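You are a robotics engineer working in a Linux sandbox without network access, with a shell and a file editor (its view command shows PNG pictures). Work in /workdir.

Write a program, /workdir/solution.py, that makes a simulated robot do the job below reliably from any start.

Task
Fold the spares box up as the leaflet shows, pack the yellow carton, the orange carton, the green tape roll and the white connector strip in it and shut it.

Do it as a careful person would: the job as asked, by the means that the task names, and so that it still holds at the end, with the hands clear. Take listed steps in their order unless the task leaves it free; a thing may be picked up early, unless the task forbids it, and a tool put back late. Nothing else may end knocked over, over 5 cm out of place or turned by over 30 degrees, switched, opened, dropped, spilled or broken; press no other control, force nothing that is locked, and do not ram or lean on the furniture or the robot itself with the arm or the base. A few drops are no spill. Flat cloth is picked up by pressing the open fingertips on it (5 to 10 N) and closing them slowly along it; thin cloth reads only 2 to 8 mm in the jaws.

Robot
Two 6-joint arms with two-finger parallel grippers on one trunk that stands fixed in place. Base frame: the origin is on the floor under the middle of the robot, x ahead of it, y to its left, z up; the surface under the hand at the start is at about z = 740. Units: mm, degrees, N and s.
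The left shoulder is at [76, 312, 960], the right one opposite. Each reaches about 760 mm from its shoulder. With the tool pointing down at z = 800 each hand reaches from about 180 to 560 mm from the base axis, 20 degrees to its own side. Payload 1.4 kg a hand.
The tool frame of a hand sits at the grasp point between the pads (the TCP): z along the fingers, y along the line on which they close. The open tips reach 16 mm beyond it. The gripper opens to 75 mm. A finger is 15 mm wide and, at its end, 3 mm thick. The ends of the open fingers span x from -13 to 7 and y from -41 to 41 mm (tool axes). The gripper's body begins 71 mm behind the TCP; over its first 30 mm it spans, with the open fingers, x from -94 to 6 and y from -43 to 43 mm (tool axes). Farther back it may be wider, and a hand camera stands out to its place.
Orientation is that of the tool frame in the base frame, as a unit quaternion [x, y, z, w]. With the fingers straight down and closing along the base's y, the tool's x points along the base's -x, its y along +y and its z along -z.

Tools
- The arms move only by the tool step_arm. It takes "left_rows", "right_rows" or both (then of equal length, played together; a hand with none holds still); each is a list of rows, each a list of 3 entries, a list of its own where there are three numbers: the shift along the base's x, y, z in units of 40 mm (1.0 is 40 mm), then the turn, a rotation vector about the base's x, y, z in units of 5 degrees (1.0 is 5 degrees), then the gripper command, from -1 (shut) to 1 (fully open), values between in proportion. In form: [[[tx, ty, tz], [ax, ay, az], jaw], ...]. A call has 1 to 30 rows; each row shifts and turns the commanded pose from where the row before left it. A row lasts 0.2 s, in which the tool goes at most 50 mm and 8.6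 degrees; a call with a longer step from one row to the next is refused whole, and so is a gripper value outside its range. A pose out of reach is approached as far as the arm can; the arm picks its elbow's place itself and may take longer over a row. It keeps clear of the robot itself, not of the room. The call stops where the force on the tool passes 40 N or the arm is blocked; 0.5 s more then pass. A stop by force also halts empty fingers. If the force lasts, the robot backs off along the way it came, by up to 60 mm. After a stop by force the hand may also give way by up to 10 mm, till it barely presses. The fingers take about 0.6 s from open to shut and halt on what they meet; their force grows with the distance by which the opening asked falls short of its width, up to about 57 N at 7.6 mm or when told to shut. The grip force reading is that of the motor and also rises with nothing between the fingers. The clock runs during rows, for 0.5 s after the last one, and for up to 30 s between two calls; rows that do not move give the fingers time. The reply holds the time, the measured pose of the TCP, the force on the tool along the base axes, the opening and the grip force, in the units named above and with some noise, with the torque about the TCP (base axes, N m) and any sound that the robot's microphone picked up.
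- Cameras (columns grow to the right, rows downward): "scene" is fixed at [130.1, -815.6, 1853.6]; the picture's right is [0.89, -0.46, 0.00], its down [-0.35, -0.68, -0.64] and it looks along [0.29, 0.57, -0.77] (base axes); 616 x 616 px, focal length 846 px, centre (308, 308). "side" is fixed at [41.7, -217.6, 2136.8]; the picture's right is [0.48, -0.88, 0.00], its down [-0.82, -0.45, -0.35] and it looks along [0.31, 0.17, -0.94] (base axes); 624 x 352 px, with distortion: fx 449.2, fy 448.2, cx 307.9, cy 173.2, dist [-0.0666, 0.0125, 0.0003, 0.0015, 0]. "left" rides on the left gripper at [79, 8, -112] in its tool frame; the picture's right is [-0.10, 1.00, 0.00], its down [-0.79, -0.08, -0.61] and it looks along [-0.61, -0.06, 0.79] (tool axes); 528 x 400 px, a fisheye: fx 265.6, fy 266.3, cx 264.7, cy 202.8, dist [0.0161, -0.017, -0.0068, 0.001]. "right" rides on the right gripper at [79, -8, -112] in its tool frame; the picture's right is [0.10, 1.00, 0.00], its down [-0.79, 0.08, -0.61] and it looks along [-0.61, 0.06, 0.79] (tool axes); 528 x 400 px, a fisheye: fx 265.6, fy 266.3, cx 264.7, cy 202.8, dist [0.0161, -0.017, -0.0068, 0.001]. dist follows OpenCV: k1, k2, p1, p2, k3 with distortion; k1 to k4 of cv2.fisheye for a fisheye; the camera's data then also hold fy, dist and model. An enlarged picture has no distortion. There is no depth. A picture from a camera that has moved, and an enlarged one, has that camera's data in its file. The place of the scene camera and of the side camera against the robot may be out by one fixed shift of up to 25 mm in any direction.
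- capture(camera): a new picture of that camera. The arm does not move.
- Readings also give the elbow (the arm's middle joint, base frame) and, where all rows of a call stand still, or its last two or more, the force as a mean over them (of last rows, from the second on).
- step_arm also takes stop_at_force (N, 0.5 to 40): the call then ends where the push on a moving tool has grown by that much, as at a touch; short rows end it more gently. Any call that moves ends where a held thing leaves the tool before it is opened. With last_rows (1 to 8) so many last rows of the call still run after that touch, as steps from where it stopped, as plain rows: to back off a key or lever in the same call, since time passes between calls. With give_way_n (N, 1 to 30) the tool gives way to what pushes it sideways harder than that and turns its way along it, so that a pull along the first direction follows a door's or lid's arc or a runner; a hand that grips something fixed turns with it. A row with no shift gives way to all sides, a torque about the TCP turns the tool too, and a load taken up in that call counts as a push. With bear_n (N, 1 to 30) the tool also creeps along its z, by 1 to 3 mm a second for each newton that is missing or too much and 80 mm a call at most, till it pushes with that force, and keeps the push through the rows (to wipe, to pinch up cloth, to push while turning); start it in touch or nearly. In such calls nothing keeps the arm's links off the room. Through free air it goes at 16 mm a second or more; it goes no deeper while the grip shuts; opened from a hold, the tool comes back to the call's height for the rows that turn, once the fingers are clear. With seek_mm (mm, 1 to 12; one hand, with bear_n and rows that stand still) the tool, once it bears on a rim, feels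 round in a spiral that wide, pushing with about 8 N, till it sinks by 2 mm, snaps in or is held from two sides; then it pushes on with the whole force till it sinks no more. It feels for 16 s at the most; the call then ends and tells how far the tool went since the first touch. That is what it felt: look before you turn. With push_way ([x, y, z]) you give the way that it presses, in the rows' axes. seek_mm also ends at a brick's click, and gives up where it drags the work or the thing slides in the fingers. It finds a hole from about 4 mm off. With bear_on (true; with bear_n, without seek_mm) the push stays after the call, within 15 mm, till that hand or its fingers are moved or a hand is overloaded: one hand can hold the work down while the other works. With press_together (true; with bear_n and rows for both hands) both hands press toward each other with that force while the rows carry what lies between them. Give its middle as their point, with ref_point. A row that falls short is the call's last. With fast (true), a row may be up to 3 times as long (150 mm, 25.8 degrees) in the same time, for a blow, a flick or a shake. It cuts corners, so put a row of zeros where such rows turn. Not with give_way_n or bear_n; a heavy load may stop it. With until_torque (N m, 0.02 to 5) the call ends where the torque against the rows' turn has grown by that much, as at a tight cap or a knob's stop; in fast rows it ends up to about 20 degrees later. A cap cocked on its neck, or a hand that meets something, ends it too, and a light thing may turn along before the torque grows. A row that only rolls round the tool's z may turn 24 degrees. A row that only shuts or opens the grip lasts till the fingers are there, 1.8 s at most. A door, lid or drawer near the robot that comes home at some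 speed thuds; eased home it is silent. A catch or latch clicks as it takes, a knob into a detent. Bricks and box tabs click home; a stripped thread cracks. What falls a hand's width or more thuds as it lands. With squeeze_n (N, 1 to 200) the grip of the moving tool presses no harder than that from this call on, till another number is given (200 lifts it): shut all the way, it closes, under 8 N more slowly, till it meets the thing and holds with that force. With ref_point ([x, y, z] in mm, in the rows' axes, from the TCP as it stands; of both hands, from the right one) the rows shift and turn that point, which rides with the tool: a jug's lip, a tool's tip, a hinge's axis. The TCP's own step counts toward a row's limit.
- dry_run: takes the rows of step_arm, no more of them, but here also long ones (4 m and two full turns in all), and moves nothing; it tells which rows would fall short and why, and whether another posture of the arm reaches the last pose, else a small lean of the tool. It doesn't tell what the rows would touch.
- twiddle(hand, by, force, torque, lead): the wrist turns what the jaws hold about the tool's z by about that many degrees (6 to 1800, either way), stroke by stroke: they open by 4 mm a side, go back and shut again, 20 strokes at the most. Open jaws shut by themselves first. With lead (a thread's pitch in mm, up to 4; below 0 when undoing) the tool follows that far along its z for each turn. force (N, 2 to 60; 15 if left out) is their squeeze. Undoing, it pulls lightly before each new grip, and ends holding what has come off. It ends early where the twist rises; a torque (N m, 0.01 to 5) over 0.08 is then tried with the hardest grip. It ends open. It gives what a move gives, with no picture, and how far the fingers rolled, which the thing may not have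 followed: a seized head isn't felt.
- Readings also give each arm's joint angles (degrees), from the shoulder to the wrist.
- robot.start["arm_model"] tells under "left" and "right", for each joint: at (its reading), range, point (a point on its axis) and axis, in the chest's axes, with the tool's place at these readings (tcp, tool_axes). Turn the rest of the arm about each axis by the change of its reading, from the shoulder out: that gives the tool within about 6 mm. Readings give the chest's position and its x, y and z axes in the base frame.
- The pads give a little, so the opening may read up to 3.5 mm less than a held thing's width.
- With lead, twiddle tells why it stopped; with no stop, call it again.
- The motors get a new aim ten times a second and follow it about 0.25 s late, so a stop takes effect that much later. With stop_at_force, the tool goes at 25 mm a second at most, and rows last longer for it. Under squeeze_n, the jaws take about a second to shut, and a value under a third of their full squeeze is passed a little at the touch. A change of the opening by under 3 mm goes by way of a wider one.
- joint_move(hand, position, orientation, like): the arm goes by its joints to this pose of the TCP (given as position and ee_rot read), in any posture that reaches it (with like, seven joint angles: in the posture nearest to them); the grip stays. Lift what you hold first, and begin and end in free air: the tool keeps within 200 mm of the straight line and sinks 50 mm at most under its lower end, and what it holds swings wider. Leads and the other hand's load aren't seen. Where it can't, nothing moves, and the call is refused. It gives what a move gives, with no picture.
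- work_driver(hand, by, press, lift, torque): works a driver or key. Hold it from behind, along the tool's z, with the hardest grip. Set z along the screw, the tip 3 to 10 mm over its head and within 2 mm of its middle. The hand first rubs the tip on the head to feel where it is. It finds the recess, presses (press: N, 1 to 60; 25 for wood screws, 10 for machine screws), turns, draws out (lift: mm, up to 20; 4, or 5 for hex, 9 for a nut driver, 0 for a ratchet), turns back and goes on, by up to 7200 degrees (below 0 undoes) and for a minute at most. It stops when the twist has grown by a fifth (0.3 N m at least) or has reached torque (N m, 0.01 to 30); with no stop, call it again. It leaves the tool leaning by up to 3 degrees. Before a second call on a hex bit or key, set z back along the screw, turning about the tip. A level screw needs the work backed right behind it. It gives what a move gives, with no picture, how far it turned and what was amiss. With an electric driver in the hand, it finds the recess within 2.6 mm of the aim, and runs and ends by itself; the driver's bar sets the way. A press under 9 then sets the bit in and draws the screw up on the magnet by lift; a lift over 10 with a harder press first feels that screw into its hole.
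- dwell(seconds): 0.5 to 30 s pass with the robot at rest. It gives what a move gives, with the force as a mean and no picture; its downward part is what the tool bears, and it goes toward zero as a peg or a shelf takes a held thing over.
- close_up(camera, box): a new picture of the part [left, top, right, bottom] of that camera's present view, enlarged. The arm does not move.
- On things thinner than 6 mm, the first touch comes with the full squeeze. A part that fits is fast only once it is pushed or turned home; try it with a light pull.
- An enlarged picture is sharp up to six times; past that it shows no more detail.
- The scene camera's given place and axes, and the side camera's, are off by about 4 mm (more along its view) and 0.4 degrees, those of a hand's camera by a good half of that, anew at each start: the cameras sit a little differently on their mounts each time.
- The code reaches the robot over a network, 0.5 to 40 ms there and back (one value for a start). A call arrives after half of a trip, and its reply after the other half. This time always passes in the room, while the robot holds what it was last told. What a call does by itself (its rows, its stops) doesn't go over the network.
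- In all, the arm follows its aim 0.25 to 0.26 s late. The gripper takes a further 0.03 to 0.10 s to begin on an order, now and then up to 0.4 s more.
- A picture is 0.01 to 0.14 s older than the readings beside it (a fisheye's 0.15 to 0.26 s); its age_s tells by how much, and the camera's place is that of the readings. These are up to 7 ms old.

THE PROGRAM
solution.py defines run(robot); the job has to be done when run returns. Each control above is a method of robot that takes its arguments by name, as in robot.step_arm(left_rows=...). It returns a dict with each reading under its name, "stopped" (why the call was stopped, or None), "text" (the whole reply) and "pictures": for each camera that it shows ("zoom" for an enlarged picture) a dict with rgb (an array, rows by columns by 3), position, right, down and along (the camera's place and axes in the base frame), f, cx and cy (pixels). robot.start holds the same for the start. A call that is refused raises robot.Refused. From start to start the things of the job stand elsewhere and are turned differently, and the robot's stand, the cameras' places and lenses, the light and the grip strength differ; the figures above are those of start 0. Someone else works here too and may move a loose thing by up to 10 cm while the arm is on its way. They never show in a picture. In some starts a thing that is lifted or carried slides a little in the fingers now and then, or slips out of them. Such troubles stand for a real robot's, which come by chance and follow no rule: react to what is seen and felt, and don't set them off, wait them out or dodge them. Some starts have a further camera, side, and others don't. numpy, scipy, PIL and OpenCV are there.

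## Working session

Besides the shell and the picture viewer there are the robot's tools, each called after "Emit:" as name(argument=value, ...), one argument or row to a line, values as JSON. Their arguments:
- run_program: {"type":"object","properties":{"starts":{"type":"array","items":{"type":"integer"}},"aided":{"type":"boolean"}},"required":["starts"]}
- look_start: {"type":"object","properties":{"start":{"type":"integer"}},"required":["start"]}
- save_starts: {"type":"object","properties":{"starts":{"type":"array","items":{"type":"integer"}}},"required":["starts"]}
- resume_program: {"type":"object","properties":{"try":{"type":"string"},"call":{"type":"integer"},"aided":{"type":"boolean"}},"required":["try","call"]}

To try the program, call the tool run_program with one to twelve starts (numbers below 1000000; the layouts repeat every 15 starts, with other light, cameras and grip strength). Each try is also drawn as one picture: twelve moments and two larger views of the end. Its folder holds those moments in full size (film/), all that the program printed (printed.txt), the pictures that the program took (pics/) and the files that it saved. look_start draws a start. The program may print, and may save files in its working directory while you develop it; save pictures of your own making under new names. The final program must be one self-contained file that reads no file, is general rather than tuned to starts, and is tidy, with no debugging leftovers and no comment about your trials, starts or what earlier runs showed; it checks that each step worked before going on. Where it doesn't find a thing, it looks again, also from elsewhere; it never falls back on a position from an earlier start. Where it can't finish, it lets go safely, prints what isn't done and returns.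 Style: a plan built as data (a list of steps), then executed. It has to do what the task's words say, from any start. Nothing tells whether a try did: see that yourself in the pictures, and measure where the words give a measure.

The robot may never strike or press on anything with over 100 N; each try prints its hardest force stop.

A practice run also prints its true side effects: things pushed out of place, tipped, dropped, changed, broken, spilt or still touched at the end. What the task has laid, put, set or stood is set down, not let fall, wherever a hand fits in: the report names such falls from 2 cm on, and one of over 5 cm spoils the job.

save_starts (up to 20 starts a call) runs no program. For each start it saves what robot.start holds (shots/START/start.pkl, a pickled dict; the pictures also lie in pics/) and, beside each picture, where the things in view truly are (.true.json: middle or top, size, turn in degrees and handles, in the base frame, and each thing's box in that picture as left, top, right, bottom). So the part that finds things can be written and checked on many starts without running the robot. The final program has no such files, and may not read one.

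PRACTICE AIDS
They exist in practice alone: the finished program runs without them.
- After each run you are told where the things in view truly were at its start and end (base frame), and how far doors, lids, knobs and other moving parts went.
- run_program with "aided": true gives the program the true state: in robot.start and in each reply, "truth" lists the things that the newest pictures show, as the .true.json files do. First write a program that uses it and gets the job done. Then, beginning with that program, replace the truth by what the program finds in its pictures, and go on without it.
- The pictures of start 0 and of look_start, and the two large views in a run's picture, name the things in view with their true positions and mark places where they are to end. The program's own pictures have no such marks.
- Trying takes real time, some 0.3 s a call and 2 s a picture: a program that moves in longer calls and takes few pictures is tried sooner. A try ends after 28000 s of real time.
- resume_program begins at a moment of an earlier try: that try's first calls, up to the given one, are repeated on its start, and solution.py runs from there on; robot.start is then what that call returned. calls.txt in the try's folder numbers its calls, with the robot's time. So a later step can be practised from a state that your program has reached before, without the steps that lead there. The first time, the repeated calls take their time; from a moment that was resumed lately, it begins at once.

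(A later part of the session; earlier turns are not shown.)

Emit:
run_program(
  starts=[1010,1000,250,263,275,278,279,280,281,282,286,292],
  aided=true,
)

```text
start 1010: the program ran to its end; ended at 2019 s after 808 calls; force stops 0; side effects: none; picture: runs/145_start1010/film.png
truly, at the start (base frame, mm): spares box middle [470.0, -282.0, 741.0], turned -6.0 degrees; yellow carton middle [394.0, 245.0, 749.0], turned -91.0 degrees; spares box inside top [471.0, -280.0, 743.0], turned -6.0 degrees; orange carton middle [607.0, 140.0, 749.0], turned 73.0 degrees; green tape roll middle [311.0, 117.0, 749.0], turned -114.0 degrees; white connector strip middle [508.0, 228.0, 748.0], turned 36.0 degrees; spares box left back ear middle [372.0, -165.0, 741.0], turned to 0.0 degrees (shut 90.0, open 0.0); spares box left lid wing middle [393.0, -63.0, 741.0], turned to 0.0 degrees (shut 90.0, open 0.0); spares box left side middle [360.0, -270.0, 741.0], turned to 0.0 degrees (shut 90.0, open 0.0); spares box back wall middle [482.0, -177.0, 741.0], turned to -0.0 degrees (shut 90.0, open 0.0); rusty burr middle [355.0, 425.0, 755.0], turned -90.0 degrees; brass thumb nut middle [355.0, 515.0, 747.0], turned -90.0 degrees; spares box lid middle [493.0, -77.0, 741.0], turned to 0.0 degrees (shut 90.0, open 0.0); ring burr middle [355.0, 590.0, 752.0], turned -90.0 degrees; new burr middle [400.0, 355.0, 755.0], turned -90.0 degrees; spares box left front ear middle [349.0, -377.0, 741.0], turned to -0.0 degrees (shut 90.0, open 0.0)
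truly, at the end (base frame, mm): spares box middle [381.0, -124.0, 741.0], turned 0.0 degrees; spares box inside top [381.0, -122.0, 743.0], turned 0.0 degrees; orange carton middle [342.0, -161.0, 752.0], turned 1.0 degrees; green tape roll middle [416.0, -151.0, 752.0], turned 11.0 degrees; white connector strip middle [343.0, -83.0, 751.0], turned -59.0 degrees; rusty burr middle [355.0, 425.0, 755.0], turned -90.0 degrees; brass thumb nut middle [355.0, 515.0, 747.0], turned -90.0 degrees; new burr middle [400.0, 355.0, 755.0], turned -90.0 degrees; ring burr middle [355.0, 590.0, 752.0], turned -90.0 degrees; coffee grinder middle [495.0, 515.0, 808.0], turned -90.0 degrees; spares box left front ear middle [324.0, -202.0, 765.0], turned to 89.6 degrees (shut 90.0, open 0.0); spares box wall top middle [381.0, -202.0, 789.0], turned to 91.3 degrees (shut 90.0, open 0.0); spares box front wall middle [381.0, -206.0, 766.0], turned to 89.4 degrees (shut 90.0, open 0.0); spares box inner wall middle [381.0, -199.0, 766.0], turned to 87.9 degrees (shut 90.0, open 0.0); spares box lid flap middle [381.0, -194.0, 763.0], turned to 84.7 degrees (shut 90.0, open 0.0); spares box right front ear middle [438.0, -203.0, 766.0], turned to 89.6 degrees (shut 90.0, open 0.0)
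truly, parts that move: spares box left back ear turns from 90 (shut) to 0 (open) degrees: 0 at the start, -11.7 to 153.2 on the way, 89.4 at the end; spares box left lid wing turns from 90 (shut) to 0 (open) degrees: 0 at the start, 0 to 163.9 on the way, 96.7 at the end; spares box left side turns from 90 (shut) to 0 (open) degrees: 0 at the start, 0 to 141.7 on the way, 90.3 at the end; spares box back wall turns from 90 (shut) to 0 (open) degrees: -0 at the start, -2.6 to 90.7 on the way, 87.5 at the end; spares box lid turns from 90 (shut) to 0 (open) degrees: 0 at the start, -1.4 to 95 on the way, 94.9 at the end; spares box left front ear turns from 90 (shut) to 0 (open) degrees: -0 at the start, -11.4 to 139.9 on the way, 89.6 at the end; spares box inner wall turns from 90 (shut) to 0 (open) degrees: 0 at the start, 0 to 111.1 on the way, 87.9 at the end; spares box wall top turns from 90 (shut) to 0 (open) degrees: -0 at the start, -2.7 to 92.2 on the way, 91.3 at the end
['CK 808 step 13']

start 1000: the program ran to its end; ended at 2154 s after 1084 calls; force stops 1, the hardest at 40 N; side effects: none; picture: runs/145_start1000/film.png
truly, at the start (base frame, mm): spares box middle [406.0, -265.0, 741.0], turned -2.0 degrees; yellow carton middle [363.0, 164.0, 749.0], turned -159.0 degrees; spares box inside top [406.0, -264.0, 743.0], turned -2.0 degrees; orange carton middle [494.0, 104.0, 749.0], turned -81.0 degrees; green tape roll middle [266.0, -46.0, 749.0], turned -94.0 degrees; white connector strip middle [290.0, 187.0, 748.0], turned -113.0 degrees; coffee grinder middle [445.0, 465.0, 808.0], turned -90.0 degrees; ring burr middle [305.0, 540.0, 752.0], turned -90.0 degrees; spares box left back ear middle [299.0, -156.0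, 741.0], turned to 0.0 degrees (shut 90.0, open 0.0); brass thumb nut middle [305.0, 465.0, 747.0], turned -90.0 degrees; spares box left lid wing middle [313.0, -52.0, 741.0], turned to 0.0 degrees (shut 90.0, open 0.0); spares box back wall middle [409.0, -160.0, 741.0], turned to -0.0 degrees (shut 90.0, open 0.0); rusty burr middle [305.0, 375.0, 755.0], turned -90.0 degrees; spares box lid middle [413.0, -59.0, 741.0], turned to 0.0 degrees (shut 90.0, open 0.0); spares box left side middle [295.0, -261.0, 741.0], turned to 0.0 degrees (shut 90.0, open 0.0); hopper lid middle [420.0, 625.0, 754.0], turned -90.0 degrees
truly, at the end (base frame, mm): spares box middle [428.0, -279.0, 742.0], turned -10.0 degrees; yellow carton middle [363.0, 164.0, 749.0], turned -159.0 degrees; spares box inside top [429.0, -277.0, 743.0], turned -10.0 degrees; orange carton middle [494.0, 104.0, 749.0], turned -81.0 degrees; green tape roll middle [263.0, -45.0, 749.0], turned -89.0 degrees; white connector strip middle [290.0, 187.0, 748.0], turned -113.0 degrees; brass thumb nut middle [305.0, 465.0, 747.0], turned -90.0 degrees; rusty burr middle [305.0, 375.0, 755.0], turned -90.0 degrees; spares box left front ear middle [347.0, -339.0, 775.0], turned to 99.6 degrees (shut 90.0, open 0.0); spares box wall top middle [408.0, -389.0, 782.0], turned to 54.0 degrees (shut 90.0, open 0.0); ring burr middle [305.0, 540.0, 752.0], turned -90.0 degrees; coffee grinder middle [445.0, 465.0, 808.0], turned -90.0 degrees; spares box inner wall middle [411.0, -372.0, 768.0], turned to 122.6 degrees (shut 90.0, open 0.0); new burr middle [350.0, 305.0, 755.0], turned -90.0 degrees; spares box front wall middle [411.0, -375.0, 760.0], turned to 50.1 degrees (shut 90.0, open 0.0); spares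 box left side middle [334.0, -262.0, 764.0], turned to 67.1 degrees (shut 90.0, open 0.0)
truly, parts that move: spares box left back ear turns from 90 (shut) to 0 (open) degrees: 0 at the start, -24 to 153.2 on the way, 89.8 at the end; spares box left lid wing turns from 90 (shut) to 0 (open) degrees: 0 at the start, 0 to 0.3 on the way, 0.3 at the end; spares box back wall turns from 90 (shut) to 0 (open) degrees: -0 at the start, -4.2 to 6.7 on the way, -0.1 at the end; spares box lid turns from 90 (shut) to 0 (open) degrees: 0 at the start, -0.1 to 5.4 on the way, 0.1 at the end; spares box left side turns from 90 (shut) to 0 (open) degrees: 0 at the start, 0 to 146.3 on the way, 67.1 at the end; spares box left front ear turns from 90 (shut) to 0 (open) degrees: -0 at the start, -23.6 to 169.7 on the way, 99.6 at the end; spares box inner wall turns from 90 (shut) to 0 (open) degrees: 0 at the start, -0.1 to 145.2 on the way, 122.6 at the end; spares box wall top turns from 90 (shut) to 0 (open) degrees: -0 at the start, -1.8 to 86.4 on the way, 54 at the end
['CK 303 step 5']
FAILED at 487 the front wall does not stay folded
FAILED at 670 the front wall does not stay folded
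FAILED at 722 the fingers slip off the card
FAILED at 899 the front wall does not stay folded
FAILED at 1080 the front wall does not stay folded
UNDONE 6 the front wall does not stay folded

start 250: the program ran to its end; ended at 1699 s after 690 calls; force stops 1, the hardest at 40 N; side effects: none; picture: runs/145_start250/film.png
truly, at the start (base frame, mm): spares box middle [406.0, -265.0, 741.0], turned -2.0 degrees; yellow carton middle [363.0, 164.0, 749.0], turned -159.0 degrees; spares box inside top [406.0, -264.0, 743.0], turned -2.0 degrees; orange carton middle [494.0, 104.0, 749.0], turned -81.0 degrees; green tape roll middle [266.0, -46.0, 749.0], turned -94.0 degrees; white connector strip middle [290.0, 187.0, 748.0], turned -113.0 degrees; coffee grinder middle [445.0, 465.0, 808.0], turned -90.0 degrees; ring burr middle [305.0, 540.0, 752.0], turned -90.0 degrees; brass thumb nut middle [305.0, 465.0, 747.0], turned -90.0 degrees; spares box left back ear middle [299.0, -156.0, 741.0], turned to 0.0 degrees (shut 90.0, open 0.0); spares box back wall middle [409.0, -160.0, 741.0], turned to -0.0 degrees (shut 90.0, open 0.0); spares box left side middle [295.0, -261.0, 741.0], turned to 0.0 degrees (shut 90.0, open 0.0); rusty burr middle [305.0, 375.0, 755.0], turned -90.0 degrees; hopper lid middle [420.0, 625.0, 754.0], turned -90.0 degrees; spares box left lid wing middle [313.0, -52.0, 741.0], turned to 0.0 degrees (shut 90.0, open 0.0); spares box lid middle [413.0, -59.0, 741.0], turned to 0.0 degrees (shut 90.0, open 0.0)
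truly, at the end (base frame, mm): spares box middle [399.0, -160.0, 741.0], turned -3.0 degrees; yellow carton middle [442.0, -190.0, 752.0], turned -91.0 degrees; spares box inside top [399.0, -158.0, 743.0], turned -3.0 degrees; orange carton middle [422.0, -126.0, 752.0], turned -62.0 degrees; green tape roll middle [365.0, -117.0, 752.0], turned 134.0 degrees; white connector strip middle [367.0, -198.0, 751.0], turned 177.0 degrees; rusty burr middle [305.0, 375.0, 755.0], turned -90.0 degrees; ring burr middle [305.0, 540.0, 752.0], turned -90.0 degrees; coffee grinder middle [445.0, 465.0, 808.0], turned -90.0 degrees; new burr middle [350.0, 305.0, 755.0], turned -90.0 degrees; spares box left front ear middle [337.0, -235.0, 766.0], turned to 89.6 degrees (shut 90.0, open 0.0); spares box wall top middle [394.0, -239.0, 789.0], turned to 91.9 degrees (shut 90.0, open 0.0); spares box front wall middle [394.0, -242.0, 766.0], turned to 89.4 degrees (shut 90.0, open 0.0); spares box inner wall middle [395.0, -235.0, 766.0], turned to 87.3 degrees (shut 90.0, open 0.0); spares box lid flap middle [395.0, -230.0, 764.0], turned to 84.8 degrees (shut 90.0, open 0.0); hopper lid middle [420.0, 625.0, 754.0], turned -90.0 degrees
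truly, parts that move: spares box left back ear turns from 90 (shut) to 0 (open) degrees: 0 at the start, -19.5 to 153.5 on the way, 89.4 at the end; spares box back wall turns from 90 (shut) to 0 (open) degrees: -0 at the start, -4.8 to 91 on the way, 87.5 at the end; spares box left side turns from 90 (shut) to 0 (open) degrees: 0 at the start, 0 to 144.7 on the way, 89.6 at the end; spares box left lid wing turns from 90 (shut) to 0 (open) degrees: 0 at the start, 0 to 154.2 on the way, 90.8 at the end; spares box lid turns from 90 (shut) to 0 (open) degrees: 0 at the start, -0.1 to 94.8 on the way, 94.8 at the end; spares box left front ear turns from 90 (shut) to 0 (open) degrees: -0 at the start, -19.2 to 138.8 on the way, 89.6 at the end; spares box inner wall turns from 90 (shut) to 0 (open) degrees: 0 at the start, -0.1 to 111.1 on the way, 87.3 at the end; spares box wall top turns from 90 (shut) to 0 (open) degrees: -0 at the start, -3.4 to 92 on the way, 91.9 at the end
['CK 690 step 13']

start 263: the program ran to its end; ended at 2010 s after 862 calls; force stops 0; side effects: none; picture: runs/145_start263/film.png
truly, at the start (base frame, mm): spares box middle [449.0, -314.0, 741.0], turned -15.0 degrees; yellow carton middle [283.0, 121.0, 749.0], turned -126.0 degrees; spares box inside top [449.0, -312.0, 743.0], turned -15.0 degrees; orange carton middle [642.0, 174.0, 749.0], turned -139.0 degrees; green tape roll middle [619.0, 99.0, 749.0], turned -11.0 degrees; white connector strip middle [515.0, 103.0, 748.0], turned 79.0 degrees; spares box left back ear middle [369.0, -184.0, 741.0], turned to 0.0 degrees (shut 90.0, open 0.0); spares box left side middle [341.0, -286.0, 741.0], turned to 0.0 degrees (shut 90.0, open 0.0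); brass thumb nut middle [305.0, 465.0, 747.0], turned -90.0 degrees; rusty burr middle [305.0, 375.0, 755.0], turned -90.0 degrees; spares box left lid wing middle [405.0, -86.0, 741.0], turned to 0.0 degrees (shut 90.0, open 0.0); spares box back wall middle [475.0, -211.0, 741.0], turned to -0.0 degrees (shut 90.0, open 0.0); ring burr middle [305.0, 540.0, 752.0], turned -90.0 degrees; coffee grinder middle [445.0, 465.0, 808.0], turned -90.0 degrees; spares box lid middle [501.0, -114.0, 741.0], turned to 0.0 degrees (shut 90.0, open 0.0); new burr middle [350.0, 305.0, 755.0], turned -90.0 degrees
truly, at the end (base frame, mm): spares box middle [354.0, -186.0, 741.0], turned -8.0 degrees; yellow carton middle [315.0, -214.0, 752.0], turned 172.0 degrees; spares box inside top [354.0, -184.0, 743.0], turned -8.0 degrees; orange carton middle [387.0, -135.0, 752.0], turned -8.0 degrees; green tape roll middle [383.0, -220.0, 752.0], turned -99.0 degrees; white connector strip middle [310.0, -141.0, 751.0], turned -98.0 degrees; rusty burr middle [305.0, 375.0, 755.0], turned -90.0 degrees; brass thumb nut middle [305.0, 465.0, 747.0], turned -90.0 degrees; ring burr middle [305.0, 540.0, 752.0], turned -90.0 degrees; coffee grinder middle [445.0, 465.0, 808.0], turned -90.0 degrees; spares box wall top middle [343.0, -264.0, 789.0], turned to 93.8 degrees (shut 90.0, open 0.0); new burr middle [350.0, 305.0, 755.0], turned -90.0 degrees; spares box left front ear middle [286.0, -255.0, 766.0], turned to 89.6 degrees (shut 90.0, open 0.0); spares box front wall middle [342.0, -267.0, 766.0], turned to 89.4 degrees (shut 90.0, open 0.0); spares box inner wall middle [343.0, -260.0, 765.0], turned to 85.4 degrees (shut 90.0, open 0.0); spares box lid flap middle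 [344.0, -255.0, 763.0], turned to 84.7 degrees (shut 90.0, open 0.0)
truly, parts that move: spares box left back ear turns from 90 (shut) to 0 (open) degrees: 0 at the start, -9.2 to 154.5 on the way, 89.4 at the end; spares box left side turns from 90 (shut) to 0 (open) degrees: 0 at the start, -0.2 to 140.5 on the way, 89.9 at the end; spares box left lid wing turns from 90 (shut) to 0 (open) degrees: 0 at the start, -0.5 to 154.8 on the way, 91.4 at the end; spares box back wall turns from 90 (shut) to 0 (open) degrees: -0 at the start, -3 to 90.8 on the way, 87.5 at the end; spares box lid turns from 90 (shut) to 0 (open) degrees: 0 at the start, -1.6 to 94.9 on the way, 94.9 at the end; spares box left front ear turns from 90 (shut) to 0 (open) degrees: -0 at the start, -8.9 to 138.9 on the way, 89.6 at the end; spares box inner wall turns from 90 (shut) to 0 (open) degrees: 0 at the start, 0 to 111.1 on the way, 85.4 at the end; spares box wall top turns from 90 (shut) to 0 (open) degrees: -0 at the start, -5.2 to 96.1 on the way, 93.8 at the end
['CK 862 step 13']
FAILED at 99 the right hand met too much force

start 275: the program ran to its end; ended at 1978 s after 808 calls; force stops 1, the hardest at 40 N; side effects: none; picture: runs/145_start275/film.png
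truly, at the start (base frame, mm): spares box middle [470.0, -282.0, 741.0], turned -6.0 degrees; yellow carton middle [394.0, 245.0, 749.0], turned -91.0 degrees; spares box inside top [471.0, -280.0, 743.0], turned -6.0 degrees; orange carton middle [607.0, 140.0, 749.0], turned 73.0 degrees; green tape roll middle [311.0, 117.0, 749.0], turned -114.0 degrees; white connector strip middle [508.0, 228.0, 748.0], turned 36.0 degrees; spares box left back ear middle [372.0, -165.0, 741.0], turned to 0.0 degrees (shut 90.0, open 0.0); spares box left lid wing middle [393.0, -63.0, 741.0], turned to 0.0 degrees (shut 90.0, open 0.0); rusty burr middle [355.0, 425.0, 755.0], turned -90.0 degrees; spares box left side middle [360.0, -270.0, 741.0], turned to 0.0 degrees (shut 90.0, open 0.0); brass thumb nut middle [355.0, 515.0, 747.0], turned -90.0 degrees; spares box back wall middle [482.0, -177.0, 741.0], turned to -0.0 degrees (shut 90.0, open 0.0); spares box lid middle [493.0, -77.0, 741.0], turned to 0.0 degrees (shut 90.0, open 0.0); ring burr middle [355.0, 590.0, 752.0], turned -90.0 degrees; new burr middle [400.0, 355.0, 755.0], turned -90.0 degrees; spares box lid flap middle [503.0, 19.0, 741.0], turned to 0.0 degrees (shut 90.0, open 0.0)
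truly, at the end (base frame, mm): spares box middle [391.0, -148.0, 741.0], turned -13.0 degrees; yellow carton middle [356.0, -98.0, 752.0], turned 77.0 degrees; spares box inside top [391.0, -147.0, 743.0], turned -13.0 degrees; orange carton middle [427.0, -102.0, 752.0], turned 166.0 degrees; green tape roll middle [350.0, -165.0, 752.0], turned -163.0 degrees; white connector strip middle [430.0, -179.0, 751.0], turned 76.0 degrees; rusty burr middle [355.0, 425.0, 755.0], turned -90.0 degrees; brass thumb nut middle [355.0, 515.0, 747.0], turned -90.0 degrees; new burr middle [400.0, 355.0, 755.0], turned -90.0 degrees; ring burr middle [355.0, 590.0, 752.0], turned -90.0 degrees; spares box wall top middle [373.0, -225.0, 789.0], turned to 94.0 degrees (shut 90.0, open 0.0); spares box left front ear middle [317.0, -212.0, 766.0], turned to 89.6 degrees (shut 90.0, open 0.0); spares box front wall middle [372.0, -228.0, 766.0], turned to 89.4 degrees (shut 90.0, open 0.0); spares box inner wall middle [373.0, -221.0, 765.0], turned to 85.2 degrees (shut 90.0, open 0.0); spares box lid flap middle [375.0, -217.0, 763.0], turned to 84.7 degrees (shut 90.0, open 0.0); coffee grinder middle [495.0, 515.0, 808.0], turned -90.0 degrees
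truly, parts that move: spares box left back ear turns from 90 (shut) to 0 (open) degrees: 0 at the start, -4.2 to 153.4 on the way, 89.4 at the end; spares box left lid wing turns from 90 (shut) to 0 (open) degrees: 0 at the start, 0 to 156.5 on the way, 92.2 at the end; spares box left side turns from 90 (shut) to 0 (open) degrees: 0 at the start, 0 to 137.5 on the way, 89.7 at the end; spares box back wall turns from 90 (shut) to 0 (open) degrees: -0 at the start, -3.9 to 90.9 on the way, 87.5 at the end; spares box lid turns from 90 (shut) to 0 (open) degrees: 0 at the start, -0.2 to 95 on the way, 94.9 at the end; spares box lid flap turns from 90 (shut) to 0 (open) degrees: 0 at the start, 0 to 110.4 on the way, 84.7 at the end; spares box left front ear turns from 90 (shut) to 0 (open) degrees: -0 at the start, -4.1 to 139.3 on the way, 89.6 at the end; spares box inner wall turns from 90 (shut) to 0 (open) degrees: 0 at the start, -0.3 to 111 on the way, 85.2 at the end
['CK 808 step 13']

start 278: the program ran to its end; ended at 2409 s after 1026 calls; force stops 1, the hardest at 40 N; side effects: none; picture: runs/145_start278/film.png
truly, at the start (base frame, mm): spares box middle [449.0, -314.0, 741.0], turned -15.0 degrees; yellow carton middle [283.0, 121.0, 749.0], turned -126.0 degrees; spares box inside top [449.0, -312.0, 743.0], turned -15.0 degrees; orange carton middle [642.0, 174.0, 749.0], turned -139.0 degrees; green tape roll middle [619.0, 99.0, 749.0], turned -11.0 degrees; white connector strip middle [515.0, 103.0, 748.0], turned 79.0 degrees; coffee grinder middle [445.0, 465.0, 808.0], turned -90.0 degrees; ring burr middle [305.0, 540.0, 752.0], turned -90.0 degrees; brass thumb nut middle [305.0, 465.0, 747.0], turned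 -90.0 degrees; spares box left side middle [341.0, -286.0, 741.0], turned to 0.0 degrees (shut 90.0, open 0.0); spares box left back ear middle [369.0, -184.0, 741.0], turned to 0.0 degrees (shut 90.0, open 0.0); rusty burr middle [305.0, 375.0, 755.0], turned -90.0 degrees; hopper lid middle [420.0, 625.0, 754.0], turned -90.0 degrees; spares box back wall middle [475.0, -211.0, 741.0], turned to -0.0 degrees (shut 90.0, open 0.0); spares box left front ear middle [314.0, -389.0, 741.0], turned to -0.0 degrees (shut 90.0, open 0.0); spares box left lid wing middle [405.0, -86.0, 741.0], turned to 0.0 degrees (shut 90.0, open 0.0)
truly, at the end (base frame, mm): spares box middle [317.0, -385.0, 741.0], turned -7.0 degrees; yellow carton middle [275.0, -403.0, 752.0], turned 172.0 degrees; spares box inside top [317.0, -384.0, 743.0], turned -7.0 degrees; orange carton middle [358.0, -407.0, 752.0], turned 81.0 degrees; green tape roll middle [358.0, -347.0, 752.0], turned 26.0 degrees; white connector strip middle [275.0, -342.0, 751.0], turned -98.0 degrees; spares box wall top middle [307.0, -463.0, 789.0], turned to 94.1 degrees (shut 90.0, open 0.0); spares box left front ear middle [250.0, -456.0, 766.0], turned to 89.6 degrees (shut 90.0, open 0.0); spares box left side middle [231.0, -374.0, 766.0], turned to 89.8 degrees (shut 90.0, open 0.0); spares box inner wall middle [307.0, -459.0, 765.0], turned to 85.1 degrees (shut 90.0, open 0.0); spares box front wall middle [306.0, -467.0, 766.0], turned to 89.4 degrees (shut 90.0, open 0.0); spares box left lid wing middle [252.0, -236.0, 853.0], turned to 86.6 degrees (shut 90.0, open 0.0); rusty burr middle [305.0, 375.0, 755.0], turned -90.0 degrees; brass thumb nut middle [305.0, 465.0, 747.0], turned -90.0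 degrees; spares box right front ear middle [363.0, -471.0, 766.0], turned to 89.6 degrees (shut 90.0, open 0.0); spares box lid flap middle [340.0, -206.0, 925.0], turned to 61.7 degrees (shut 90.0, open 0.0)
truly, parts that move: spares box left side turns from 90 (shut) to 0 (open) degrees: 0 at the start, 0 to 140.2 on the way, 89.8 at the end; spares box left back ear turns from 90 (shut) to 0 (open) degrees: 0 at the start, -8.6 to 151 on the way, 90.1 at the end; spares box back wall turns from 90 (shut) to 0 (open) degrees: -0 at the start, -4.2 to 91 on the way, 43.2 at the end; spares box left front ear turns from 90 (shut) to 0 (open) degrees: -0 at the start, -8.3 to 140.5 on the way, 89.6 at the end; spares box left lid wing turns from 90 (shut) to 0 (open) degrees: 0 at the start, 0 to 150.7 on the way, 86.6 at the end; spares box inner wall turns from 90 (shut) to 0 (open) degrees: 0 at the start, -0.1 to 110.7 on the way, 85.1 at the end; spares box wall top turns from 90 (shut) to 0 (open) degrees: -0 at the start, -4.9 to 94.7 on the way, 94.1 at the end; spares box front wall turns from 90 (shut) to 0 (open) degrees: -0 at the start, -0.2 to 92.6 on the way, 89.4 at the end
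['CK 738 step 11']
FAILED at 482 the right hand met too much force
FAILED at 772 the fingers slip off the card
FAILED at 854 the box does not stand as it should
FAILED at 896 the card does not give way
FAILED at 970 the box does not stand as it should
FAILED at 1020 the card does not give way
UNDONE 12 the card does not give way

start 279: the program ran to its end; ended at 1816 s after 768 calls; force stops 1, the hardest at 40 N; side effects: none; picture: runs/145_start279/film.png
truly, at the start (base frame, mm): spares box middle [418.0, -276.0, 741.0], turned -22.0 degrees; yellow carton middle [521.0, 165.0, 749.0], turned -141.0 degrees; spares box inside top [418.0, -274.0, 743.0], turned -22.0 degrees; orange carton middle [353.0, 222.0, 749.0], turned -65.0 degrees; green tape roll middle [304.0, -20.0, 749.0], turned 19.0 degrees; white connector strip middle [407.0, 74.0, 748.0], turned -154.0 degrees; brass thumb nut middle [305.0, 465.0, 747.0], turned -90.0 degrees; rusty burr middle [305.0, 375.0, 755.0], turned -90.0 degrees; ring burr middle [305.0, 540.0, 752.0], turned -90.0 degrees; coffee grinder middle [445.0, 465.0, 808.0], turned -90.0 degrees; new burr middle [350.0, 305.0, 755.0], turned -90.0 degrees; spares box left side middle [315.0, -235.0, 741.0], turned to 0.0 degrees (shut 90.0, open 0.0); spares box left back ear middle [354.0, -137.0, 741.0], turned to 0.0 degrees (shut 90.0, open 0.0); spares box left front ear middle [276.0, -335.0, 741.0], turned to -0.0 degrees (shut 90.0, open 0.0); spares box back wall middle [457.0, -177.0, 741.0], turned to -0.0 degrees (shut 90.0, open 0.0); spares box front wall middle [379.0, -374.0, 741.0], turned to -0.0 degrees (shut 90.0, open 0.0)
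truly, at the end (base frame, mm): spares box middle [302.0, -203.0, 741.0], turned -7.0 degrees; yellow carton middle [262.0, -233.0, 752.0], turned -5.0 degrees; spares box inside top [302.0, -202.0, 743.0], turned -7.0 degrees; orange carton middle [328.0, -157.0, 752.0], turned -7.0 degrees; green tape roll middle [324.0, -234.0, 752.0], turned 170.0 degrees; white connector strip middle [247.0, -166.0, 751.0], turned -98.0 degrees; rusty burr middle [305.0, 375.0, 755.0], turned -90.0 degrees; brass thumb nut middle [305.0, 465.0, 747.0], turned -90.0 degrees; spares box wall top middle [292.0, -281.0, 789.0], turned to 94.4 degrees (shut 90.0, open 0.0); ring burr middle [305.0, 540.0, 752.0], turned -90.0 degrees; spares box front wall middle [292.0, -285.0, 766.0], turned to 89.4 degrees (shut 90.0, open 0.0); new burr middle [350.0, 305.0, 755.0], turned -90.0 degrees; coffee grinder middle [445.0, 465.0, 808.0], turned -90.0 degrees; spares box left front ear middle [235.0, -274.0, 766.0], turned to 89.6 degrees (shut 90.0, open 0.0); spares box inner wall middle [293.0, -277.0, 765.0], turned to 84.8 degrees (shut 90.0, open 0.0); spares box lid flap middle [293.0, -273.0, 763.0], turned to 84.7 degrees (shut 90.0, open 0.0)
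truly, parts that move: spares box left side turns from 90 (shut) to 0 (open) degrees: 0 at the start, 0 to 144.3 on the way, 89.7 at the end; spares box left back ear turns from 90 (shut) to 0 (open) degrees: 0 at the start, -18.5 to 152.7 on the way, 89.4 at the end; spares box left front ear turns from 90 (shut) to 0 (open) degrees: -0 at the start, -18.1 to 139.8 on the way, 89.6 at the end; spares box back wall turns from 90 (shut) to 0 (open) degrees: -0 at the start, -1.5 to 90.8 on the way, 87.5 at the end; spares box front wall turns from 90 (shut) to 0 (open) degrees: -0 at the start, -0.2 to 90.5 on the way, 89.4 at the end; spares box inner wall turns from 90 (shut) to 0 (open) degrees: 0 at the start, -0.1 to 107.4 on the way, 84.8 at the end; spares box wall top turns from 90 (shut) to 0 (open) degrees: -0 at the start, -2.1 to 95.8 on the way, 94.4 at the end; spares box right front ear turns from 90 (shut) to 0 (open) degrees: -0 at the start, -12.6 to 134.6 on the way, 89.6 at the end
['CK 768 step 13']
FAILED at 80 the right hand met too much force

start 280: the program ran to its end; ended at 1728 s after 697 calls; force stops 0; side effects: none; picture: runs/145_start280/film.png
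truly, at the start (base frame, mm): spares box middle [406.0, -265.0, 741.0], turned -2.0 degrees; yellow carton middle [363.0, 164.0, 749.0], turned -159.0 degrees; spares box inside top [406.0, -264.0, 743.0], turned -2.0 degrees; orange carton middle [494.0, 104.0, 749.0], turned -81.0 degrees; green tape roll middle [266.0, -46.0, 749.0], turned -94.0 degrees; white connector strip middle [290.0, 187.0, 748.0], turned -113.0 degrees; spares box left back ear middle [299.0, -156.0, 741.0], turned to 0.0 degrees (shut 90.0, open 0.0); spares box left side middle [295.0, -261.0, 741.0], turned to 0.0 degrees (shut 90.0, open 0.0); spares box left lid wing middle [313.0, -52.0, 741.0], turned to 0.0 degrees (shut 90.0, open 0.0); spares box back wall middle [409.0, -160.0, 741.0], turned to -0.0 degrees (shut 90.0, open 0.0); spares box lid flap middle [416.0, 37.0, 741.0], turned to 0.0 degrees (shut 90.0, open 0.0); new burr middle [350.0, 305.0, 755.0], turned -90.0 degrees; spares box lid middle [413.0, -59.0, 741.0], turned to 0.0 degrees (shut 90.0, open 0.0); spares box left front ear middle [291.0, -369.0, 741.0], turned to -0.0 degrees (shut 90.0, open 0.0); rusty burr middle [305.0, 375.0, 755.0], turned -90.0 degrees; scrap tray middle [490.0, 300.0, 751.0], turned -90.0 degrees
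truly, at the end (base frame, mm): spares box middle [379.0, -177.0, 741.0], turned -7.0 degrees; yellow carton middle [417.0, -209.0, 752.0], turned -97.0 degrees; spares box inside top [379.0, -175.0, 743.0], turned -7.0 degrees; orange carton middle [405.0, -154.0, 752.0], turned -156.0 degrees; green tape roll middle [346.0, -132.0, 752.0], turned 77.0 degrees; white connector strip middle [350.0, -213.0, 751.0], turned 173.0 degrees; rusty burr middle [305.0, 375.0, 755.0], turned -90.0 degrees; ring burr middle [305.0, 540.0, 752.0], turned -90.0 degrees; coffee grinder middle [445.0, 465.0, 808.0], turned -90.0 degrees; new burr middle [350.0, 305.0, 755.0], turned -90.0 degrees; spares box wall top middle [370.0, -255.0, 789.0], turned to 93.8 degrees (shut 90.0, open 0.0); spares box left front ear middle [313.0, -248.0, 766.0], turned to 89.6 degrees (shut 90.0, open 0.0); spares box front wall middle [370.0, -258.0, 766.0], turned to 89.4 degrees (shut 90.0, open 0.0); spares box inner wall middle [371.0, -251.0, 765.0], turned to 85.4 degrees (shut 90.0, open 0.0); spares box lid flap middle [371.0, -247.0, 763.0], turned to 84.7 degrees (shut 90.0, open 0.0); spares box right front ear middle [427.0, -262.0, 766.0], turned to 89.6 degrees (shut 90.0, open 0.0)
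truly, parts that move: spares box left back ear turns from 90 (shut) to 0 (open) degrees: 0 at the start, -23 to 153 on the way, 89.4 at the end; spares box left side turns from 90 (shut) to 0 (open) degrees: 0 at the start, 0 to 146 on the way, 89.8 at the end; spares box left lid wing turns from 90 (shut) to 0 (open) degrees: 0 at the start, 0 to 156.7 on the way, 92.5 at the end; spares box back wall turns from 90 (shut) to 0 (open) degrees: -0 at the start, -4.4 to 91 on the way, 87.5 at the end; spares box lid flap turns from 90 (shut) to 0 (open) degrees: 0 at the start, 0 to 119 on the way, 84.7 at the end; spares box lid turns from 90 (shut) to 0 (open) degrees: 0 at the start, -0.8 to 94.9 on the way, 94.9 at the end; spares box left front ear turns from 90 (shut) to 0 (open) degrees: -0 at the start, -22.7 to 139.7 on the way, 89.6 at the end; spares box inner wall turns from 90 (shut) to 0 (open) degrees: 0 at the start, -1.4 to 109.5 on the way, 85.4 at the end
['CK 697 step 13']

start 281: the program ran to its end; ended at 1669 s after 691 calls; force stops 2, the hardest at 40 N; side effects: none; picture: runs/145_start281/film.png
truly, at the start (base frame, mm): spares box middle [438.0, -382.0, 741.0], turned -20.0 degrees; yellow carton middle [374.0, 71.0, 749.0], turned -5.0 degrees; spares box inside top [438.0, -381.0, 743.0], turned -20.0 degrees; orange carton middle [445.0, -9.0, 749.0], turned 34.0 degrees; green tape roll middle [524.0, 92.0, 749.0], turned -65.0 degrees; white connector strip middle [615.0, 41.0, 748.0], turned -178.0 degrees; spares box left back ear middle [370.0, -246.0, 741.0], turned to 0.0 degrees (shut 90.0, open 0.0); spares box left lid wing middle [414.0, -151.0, 741.0], turned to 0.0 degrees (shut 90.0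, open 0.0); spares box left side middle [334.0, -345.0, 741.0], turned to 0.0 degrees (shut 90.0, open 0.0); new burr middle [350.0, 255.0, 755.0], turned -90.0 degrees; spares box back wall middle [474.0, -283.0, 741.0], turned to -0.0 degrees (shut 90.0, open 0.0); spares box lid middle [508.0, -188.0, 741.0], turned to 0.0 degrees (shut 90.0, open 0.0); scrap tray middle [490.0, 250.0, 751.0], turned -90.0 degrees; rusty burr middle [305.0, 325.0, 755.0], turned -90.0 degrees; spares box left front ear middle [297.0, -446.0, 741.0], turned to -0.0 degrees (shut 90.0, open 0.0); spares box lid flap middle [540.0, -98.0, 741.0], turned to 0.0 degrees (shut 90.0, open 0.0)
truly, at the end (base frame, mm): spares box middle [325.0, -200.0, 741.0], turned -9.0 degrees; yellow carton middle [291.0, -147.0, 752.0], turned -100.0 degrees; spares box inside top [326.0, -198.0, 743.0], turned -9.0 degrees; orange carton middle [279.0, -226.0, 752.0], turned -10.0 degrees; green tape roll middle [353.0, -233.0, 752.0], turned -160.0 degrees; white connector strip middle [351.0, -157.0, 751.0], turned -10.0 degrees; ring burr middle [305.0, 490.0, 752.0], turned -90.0 degrees; brass thumb nut middle [305.0, 415.0, 747.0], turned -90.0 degrees; spares box wall top middle [313.0, -277.0, 790.0], turned to 89.5 degrees (shut 90.0, open 0.0); rusty burr middle [305.0, 325.0, 755.0], turned -90.0 degrees; spares box front wall middle [312.0, -281.0, 766.0], turned to 89.4 degrees (shut 90.0, open 0.0); coffee grinder middle [445.0, 415.0, 808.0], turned -90.0 degrees; spares box left front ear middle [256.0, -268.0, 766.0], turned to 89.6 degrees (shut 90.0, open 0.0); spares box inner wall middle [313.0, -274.0, 766.0], turned to 89.6 degrees (shut 90.0, open 0.0); spares box lid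 flap middle [314.0, -269.0, 763.0], turned to 84.8 degrees (shut 90.0, open 0.0); spares box right front ear middle [369.0, -286.0, 765.0], turned to 89.6 degrees (shut 90.0, open 0.0)
truly, parts that move: spares box left back ear turns from 90 (shut) to 0 (open) degrees: 0 at the start, -6.8 to 153.2 on the way, 89.4 at the end; spares box left lid wing turns from 90 (shut) to 0 (open) degrees: 0 at the start, 0 to 156.8 on the way, 92.6 at the end; spares box left side turns from 90 (shut) to 0 (open) degrees: 0 at the start, 0 to 139.2 on the way, 89.7 at the end; spares box back wall turns from 90 (shut) to 0 (open) degrees: -0 at the start, -1.3 to 90.8 on the way, 87.5 at the end; spares box lid turns from 90 (shut) to 0 (open) degrees: 0 at the start, -0.4 to 94.9 on the way, 94.9 at the end; spares box left front ear turns from 90 (shut) to 0 (open) degrees: -0 at the start, -6.7 to 140.2 on the way, 89.6 at the end; spares box lid flap turns from 90 (shut) to 0 (open) degrees: 0 at the start, 0 to 130.3 on the way, 84.8 at the end; spares box front wall turns from 90 (shut) to 0 (open) degrees: -0 at the start, -0.2 to 90.5 on the way, 89.4 at the end
['CK 691 step 13']

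start 282: the program ran to its end; ended at 1804 s after 743 calls; force stops 1, the hardest at 40 N; side effects: none; picture: runs/145_start282/film.png
truly, at the start (base frame, mm): spares box middle [473.0, -160.0, 741.0], turned -16.0 degrees; yellow carton middle [353.0, 252.0, 749.0], turned 57.0 degrees; spares box inside top [474.0, -159.0, 743.0], turned -16.0 degrees; orange carton middle [607.0, 205.0, 749.0], turned -28.0 degrees; green tape roll middle [516.0, 237.0, 749.0], turned 76.0 degrees; white connector strip middle [432.0, 270.0, 748.0], turned 94.0 degrees; spares box left side middle [367.0, -129.0, 741.0], turned to 0.0 degrees (shut 90.0, open 0.0); spares box left back ear middle [397.0, -28.0, 741.0], turned to 0.0 degrees (shut 90.0, open 0.0); new burr middle [400.0, 405.0, 755.0], turned -90.0 degrees; spares box left front ear middle [337.0, -232.0, 741.0], turned to -0.0 degrees (shut 90.0, open 0.0); spares box back wall middle [503.0, -59.0, 741.0], turned to -0.0 degrees (shut 90.0, open 0.0); spares box left lid wing middle [436.0, 69.0, 741.0], turned to 0.0 degrees (shut 90.0, open 0.0); spares box front wall middle [444.0, -262.0, 741.0], turned to -0.0 degrees (shut 90.0, open 0.0); rusty burr middle [355.0, 475.0, 755.0], turned -90.0 degrees; spares box lid flap middle [559.0, 130.0, 741.0], turned to 0.0 degrees (shut 90.0, open 0.0); scrap tray middle [540.0, 400.0, 751.0], turned -90.0 degrees
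truly, at the end (base frame, mm): spares box middle [412.0, -108.0, 741.0], turned -3.0 degrees; yellow carton middle [462.0, -134.0, 752.0], turned -92.0 degrees; spares box inside top [412.0, -106.0, 743.0], turned -3.0 degrees; orange carton middle [399.0, -138.0, 752.0], turned -4.0 degrees; green tape roll middle [450.0, -64.0, 752.0], turned -62.0 degrees; white connector strip middle [374.0, -61.0, 751.0], turned -92.0 degrees; rusty burr middle [355.0, 475.0, 755.0], turned -90.0 degrees; new burr middle [400.0, 405.0, 755.0], turned -90.0 degrees; brass thumb nut middle [355.0, 565.0, 747.0], turned -90.0 degrees; ring burr middle [355.0, 640.0, 752.0], turned -90.0 degrees; coffee grinder middle [495.0, 565.0, 808.0], turned -90.0 degrees; spares box left front ear middle [350.0, -183.0, 766.0], turned to 89.6 degrees (shut 90.0, open 0.0); spares box wall top middle [408.0, -186.0, 789.0], turned to 92.7 degrees (shut 90.0, open 0.0); scrap tray middle [540.0, 400.0, 751.0], turned -90.0 degrees; spares box front wall middle [408.0, -190.0, 766.0], turned to 89.4 degrees (shut 90.0, open 0.0); spares box inner wall middle [408.0, -182.0, 766.0], turned to 86.4 degrees (shut 90.0, open 0.0)
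truly, parts that move: spares box left side turns from 90 (shut) to 0 (open) degrees: 0 at the start, 0 to 142 on the way, 89.7 at the end; spares box left back ear turns from 90 (shut) to 0 (open) degrees: 0 at the start, -12.5 to 139.3 on the way, 89.4 at the end; spares box left front ear turns from 90 (shut) to 0 (open) degrees: -0 at the start, -12.2 to 140.1 on the way, 89.6 at the end; spares box back wall turns from 90 (shut) to 0 (open) degrees: -0 at the start, -4.9 to 90.6 on the way, 87.6 at the end; spares box left lid wing turns from 90 (shut) to 0 (open) degrees: 0 at the start, 0 to 168.8 on the way, 99.6 at the end; spares box front wall turns from 90 (shut) to 0 (open) degrees: -0 at the start, -0.2 to 90.5 on the way, 89.4 at the end; spares box lid flap turns from 90 (shut) to 0 (open) degrees: 0 at the start, 0 to 110.5 on the way, 84.8 at the end; spares box wall top turns from 90 (shut) to 0 (open) degrees: -0 at the start, -1.4 to 96.8 on the way, 92.7 at the end
['CK 743 step 13']

start 286: the program ran to its end; ended at 1720 s after 710 calls; force stops 0; side effects: none; picture: runs/145_start286/film.png
truly, at the start (base frame, mm): spares box middle [448.0, -332.0, 741.0], turned 18.0 degrees; yellow carton middle [675.0, 52.0, 749.0], turned -114.0 degrees; spares box inside top [448.0, -330.0, 743.0], turned 18.0 degrees; orange carton middle [428.0, 148.0, 749.0], turned -177.0 degrees; green tape roll middle [299.0, 195.0, 749.0], turned 113.0 degrees; white connector strip middle [532.0, -15.0, 748.0], turned 72.0 degrees; coffee grinder middle [445.0, 415.0, 808.0], turned -90.0 degrees; ring burr middle [305.0, 490.0, 752.0], turned -90.0 degrees; brass thumb nut middle [305.0, 415.0, 747.0], turned -90.0 degrees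; hopper lid middle [420.0, 575.0, 754.0], turned -90.0 degrees; rusty burr middle [305.0, 325.0, 755.0], turned -90.0 degrees; spares box left lid wing middle [289.0, -163.0, 741.0], turned to 0.0 degrees (shut 90.0, open 0.0); bean hopper middle [545.0, 565.0, 775.0], turned -90.0 degrees; spares box left back ear middle [311.0, -265.0, 741.0], turned to 0.0 degrees (shut 90.0, open 0.0); spares box lid middle [385.0, -135.0, 741.0], turned to 0.0 degrees (shut 90.0, open 0.0); new burr middle [350.0, 255.0, 755.0], turned -90.0 degrees
truly, at the end (base frame, mm): spares box middle [331.0, -202.0, 741.0], turned -5.0 degrees; yellow carton middle [361.0, -152.0, 752.0], turned 175.0 degrees; spares box inside top [331.0, -200.0, 743.0], turned -5.0 degrees; orange carton middle [359.0, -225.0, 752.0], turned 86.0 degrees; green tape roll middle [298.0, -151.0, 752.0], turned -37.0 degrees; white connector strip middle [299.0, -236.0, 751.0], turned -5.0 degrees; brass thumb nut middle [305.0, 415.0, 747.0], turned -90.0 degrees; ring burr middle [305.0, 490.0, 752.0], turned -90.0 degrees; spares box wall top middle [324.0, -280.0, 789.0], turned to 94.0 degrees (shut 90.0, open 0.0); rusty burr middle [305.0, 325.0, 755.0], turned -90.0 degrees; spares box left front ear middle [267.0, -274.0, 766.0], turned to 89.6 degrees (shut 90.0, open 0.0); coffee grinder middle [445.0, 415.0, 808.0], turned -90.0 degrees; spares box front wall middle [324.0, -283.0, 766.0], turned to 89.4 degrees (shut 90.0, open 0.0); spares box inner wall middle [324.0, -276.0, 765.0], turned to 85.1 degrees (shut 90.0, open 0.0); spares box lid flap middle [325.0, -271.0, 763.0], turned to 84.7 degrees (shut 90.0, open 0.0); spares box right front ear middle [381.0, -285.0, 765.0], turned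 to 89.6 degrees (shut 90.0, open 0.0)
truly, parts that move: spares box left lid wing turns from 90 (shut) to 0 (open) degrees: 0 at the start, 0 to 156.5 on the way, 92.2 at the end; spares box left back ear turns from 90 (shut) to 0 (open) degrees: 0 at the start, -14.1 to 153.2 on the way, 89.4 at the end; spares box lid turns from 90 (shut) to 0 (open) degrees: 0 at the start, -0.3 to 94.9 on the way, 94.9 at the end; spares box back wall turns from 90 (shut) to 0 (open) degrees: -0 at the start, -4 to 90.8 on the way, 87.5 at the end; spares box lid flap turns from 90 (shut) to 0 (open) degrees: 0 at the start, 0 to 123.9 on the way, 84.7 at the end; spares box left side turns from 90 (shut) to 0 (open) degrees: 0 at the start, 0 to 142.8 on the way, 89.7 at the end; spares box left front ear turns from 90 (shut) to 0 (open) degrees: -0 at the start, -13.8 to 140.6 on the way, 89.6 at the end; spares box front wall turns from 90 (shut) to 0 (open) degrees: -0 at the start, -0.4 to 90.9 on the way, 89.4 at the end
['CK 710 step 13']

start 292: the program ran to its end; ended at 1743 s after 736 calls; force stops 0; side effects: none; picture: runs/145_start292/film.png
truly, at the start (base frame, mm): spares box middle [487.0, -249.0, 741.0], turned -20.0 degrees; yellow carton middle [537.0, 178.0, 749.0], turned 167.0 degrees; spares box inside top [488.0, -248.0, 743.0], turned -20.0 degrees; orange carton middle [496.0, 292.0, 749.0], turned -88.0 degrees; green tape roll middle [340.0, 126.0, 749.0], turned 28.0 degrees; white connector strip middle [610.0, 119.0, 748.0], turned 164.0 degrees; new burr middle [450.0, 355.0, 755.0], turned -90.0 degrees; spares box left side middle [384.0, -211.0, 741.0], turned to 0.0 degrees (shut 90.0, open 0.0); spares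 box left back ear middle [420.0, -112.0, 741.0], turned to 0.0 degrees (shut 90.0, open 0.0); rusty burr middle [405.0, 425.0, 755.0], turned -90.0 degrees; spares box left front ear middle [346.0, -312.0, 741.0], turned to -0.0 degrees (shut 90.0, open 0.0); spares box left lid wing middle [466.0, -18.0, 741.0], turned to 0.0 degrees (shut 90.0, open 0.0); spares box back wall middle [524.0, -150.0, 741.0], turned to -0.0 degrees (shut 90.0, open 0.0); scrap tray middle [590.0, 350.0, 751.0], turned -90.0 degrees; spares box lid flap middle [593.0, 34.0, 741.0], turned to 0.0 degrees (shut 90.0, open 0.0); spares box front wall middle [451.0, -349.0, 741.0], turned to -0.0 degrees (shut 90.0, open 0.0)
truly, at the end (base frame, mm): spares box middle [410.0, -143.0, 741.0], turned 3.0 degrees; yellow carton middle [439.0, -91.0, 752.0], turned -176.0 degrees; spares box inside top [410.0, -142.0, 743.0], turned 3.0 degrees; orange carton middle [459.0, -170.0, 752.0], turned 94.0 degrees; green tape roll middle [376.0, -175.0, 752.0], turned 62.0 degrees; white connector strip middle [360.0, -115.0, 751.0], turned 94.0 degrees; rusty burr middle [405.0, 425.0, 755.0], turned -90.0 degrees; brass thumb nut middle [405.0, 515.0, 747.0], turned -90.0 degrees; spares box left front ear middle [357.0, -225.0, 766.0], turned to 89.6 degrees (shut 90.0, open 0.0); new burr middle [450.0, 355.0, 755.0], turned -90.0 degrees; ring burr middle [405.0, 590.0, 752.0], turned -90.0 degrees; spares box wall top middle [414.0, -222.0, 789.0], turned to 92.7 degrees (shut 90.0, open 0.0); spares box front wall middle [415.0, -225.0, 766.0], turned to 89.4 degrees (shut 90.0, open 0.0); spares box inner wall middle [414.0, -218.0, 766.0], turned to 86.4 degrees (shut 90.0, open 0.0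); spares box lid flap middle [414.0, -214.0, 763.0], turned to 84.7 degrees (shut 90.0, open 0.0); spares box left side middle [324.0, -148.0, 766.0], turned to 89.7 degrees (shut 90.0, open 0.0)
truly, parts that move: spares box left side turns from 90 (shut) to 0 (open) degrees: 0 at the start, 0 to 138.5 on the way, 89.7 at the end; spares box left back ear turns from 90 (shut) to 0 (open) degrees: 0 at the start, -5.8 to 153.5 on the way, 89.4 at the end; spares box left front ear turns from 90 (shut) to 0 (open) degrees: -0 at the start, -5.6 to 140.5 on the way, 89.6 at the end; spares box left lid wing turns from 90 (shut) to 0 (open) degrees: 0 at the start, 0 to 158 on the way, 90 at the end; spares box back wall turns from 90 (shut) to 0 (open) degrees: -0 at the start, -5.3 to 90.7 on the way, 87.5 at the end; spares box lid flap turns from 90 (shut) to 0 (open) degrees: 0 at the start, 0 to 122.6 on the way, 84.7 at the end; spares box front wall turns from 90 (shut) to 0 (open) degrees: -0 at the start, -0.2 to 90.6 on the way, 89.4 at the end; spares box inner wall turns from 90 (shut) to 0 (open) degrees: 0 at the start, -0.1 to 110.9 on the way, 86.4 at the end
['CK 736 step 13']
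```

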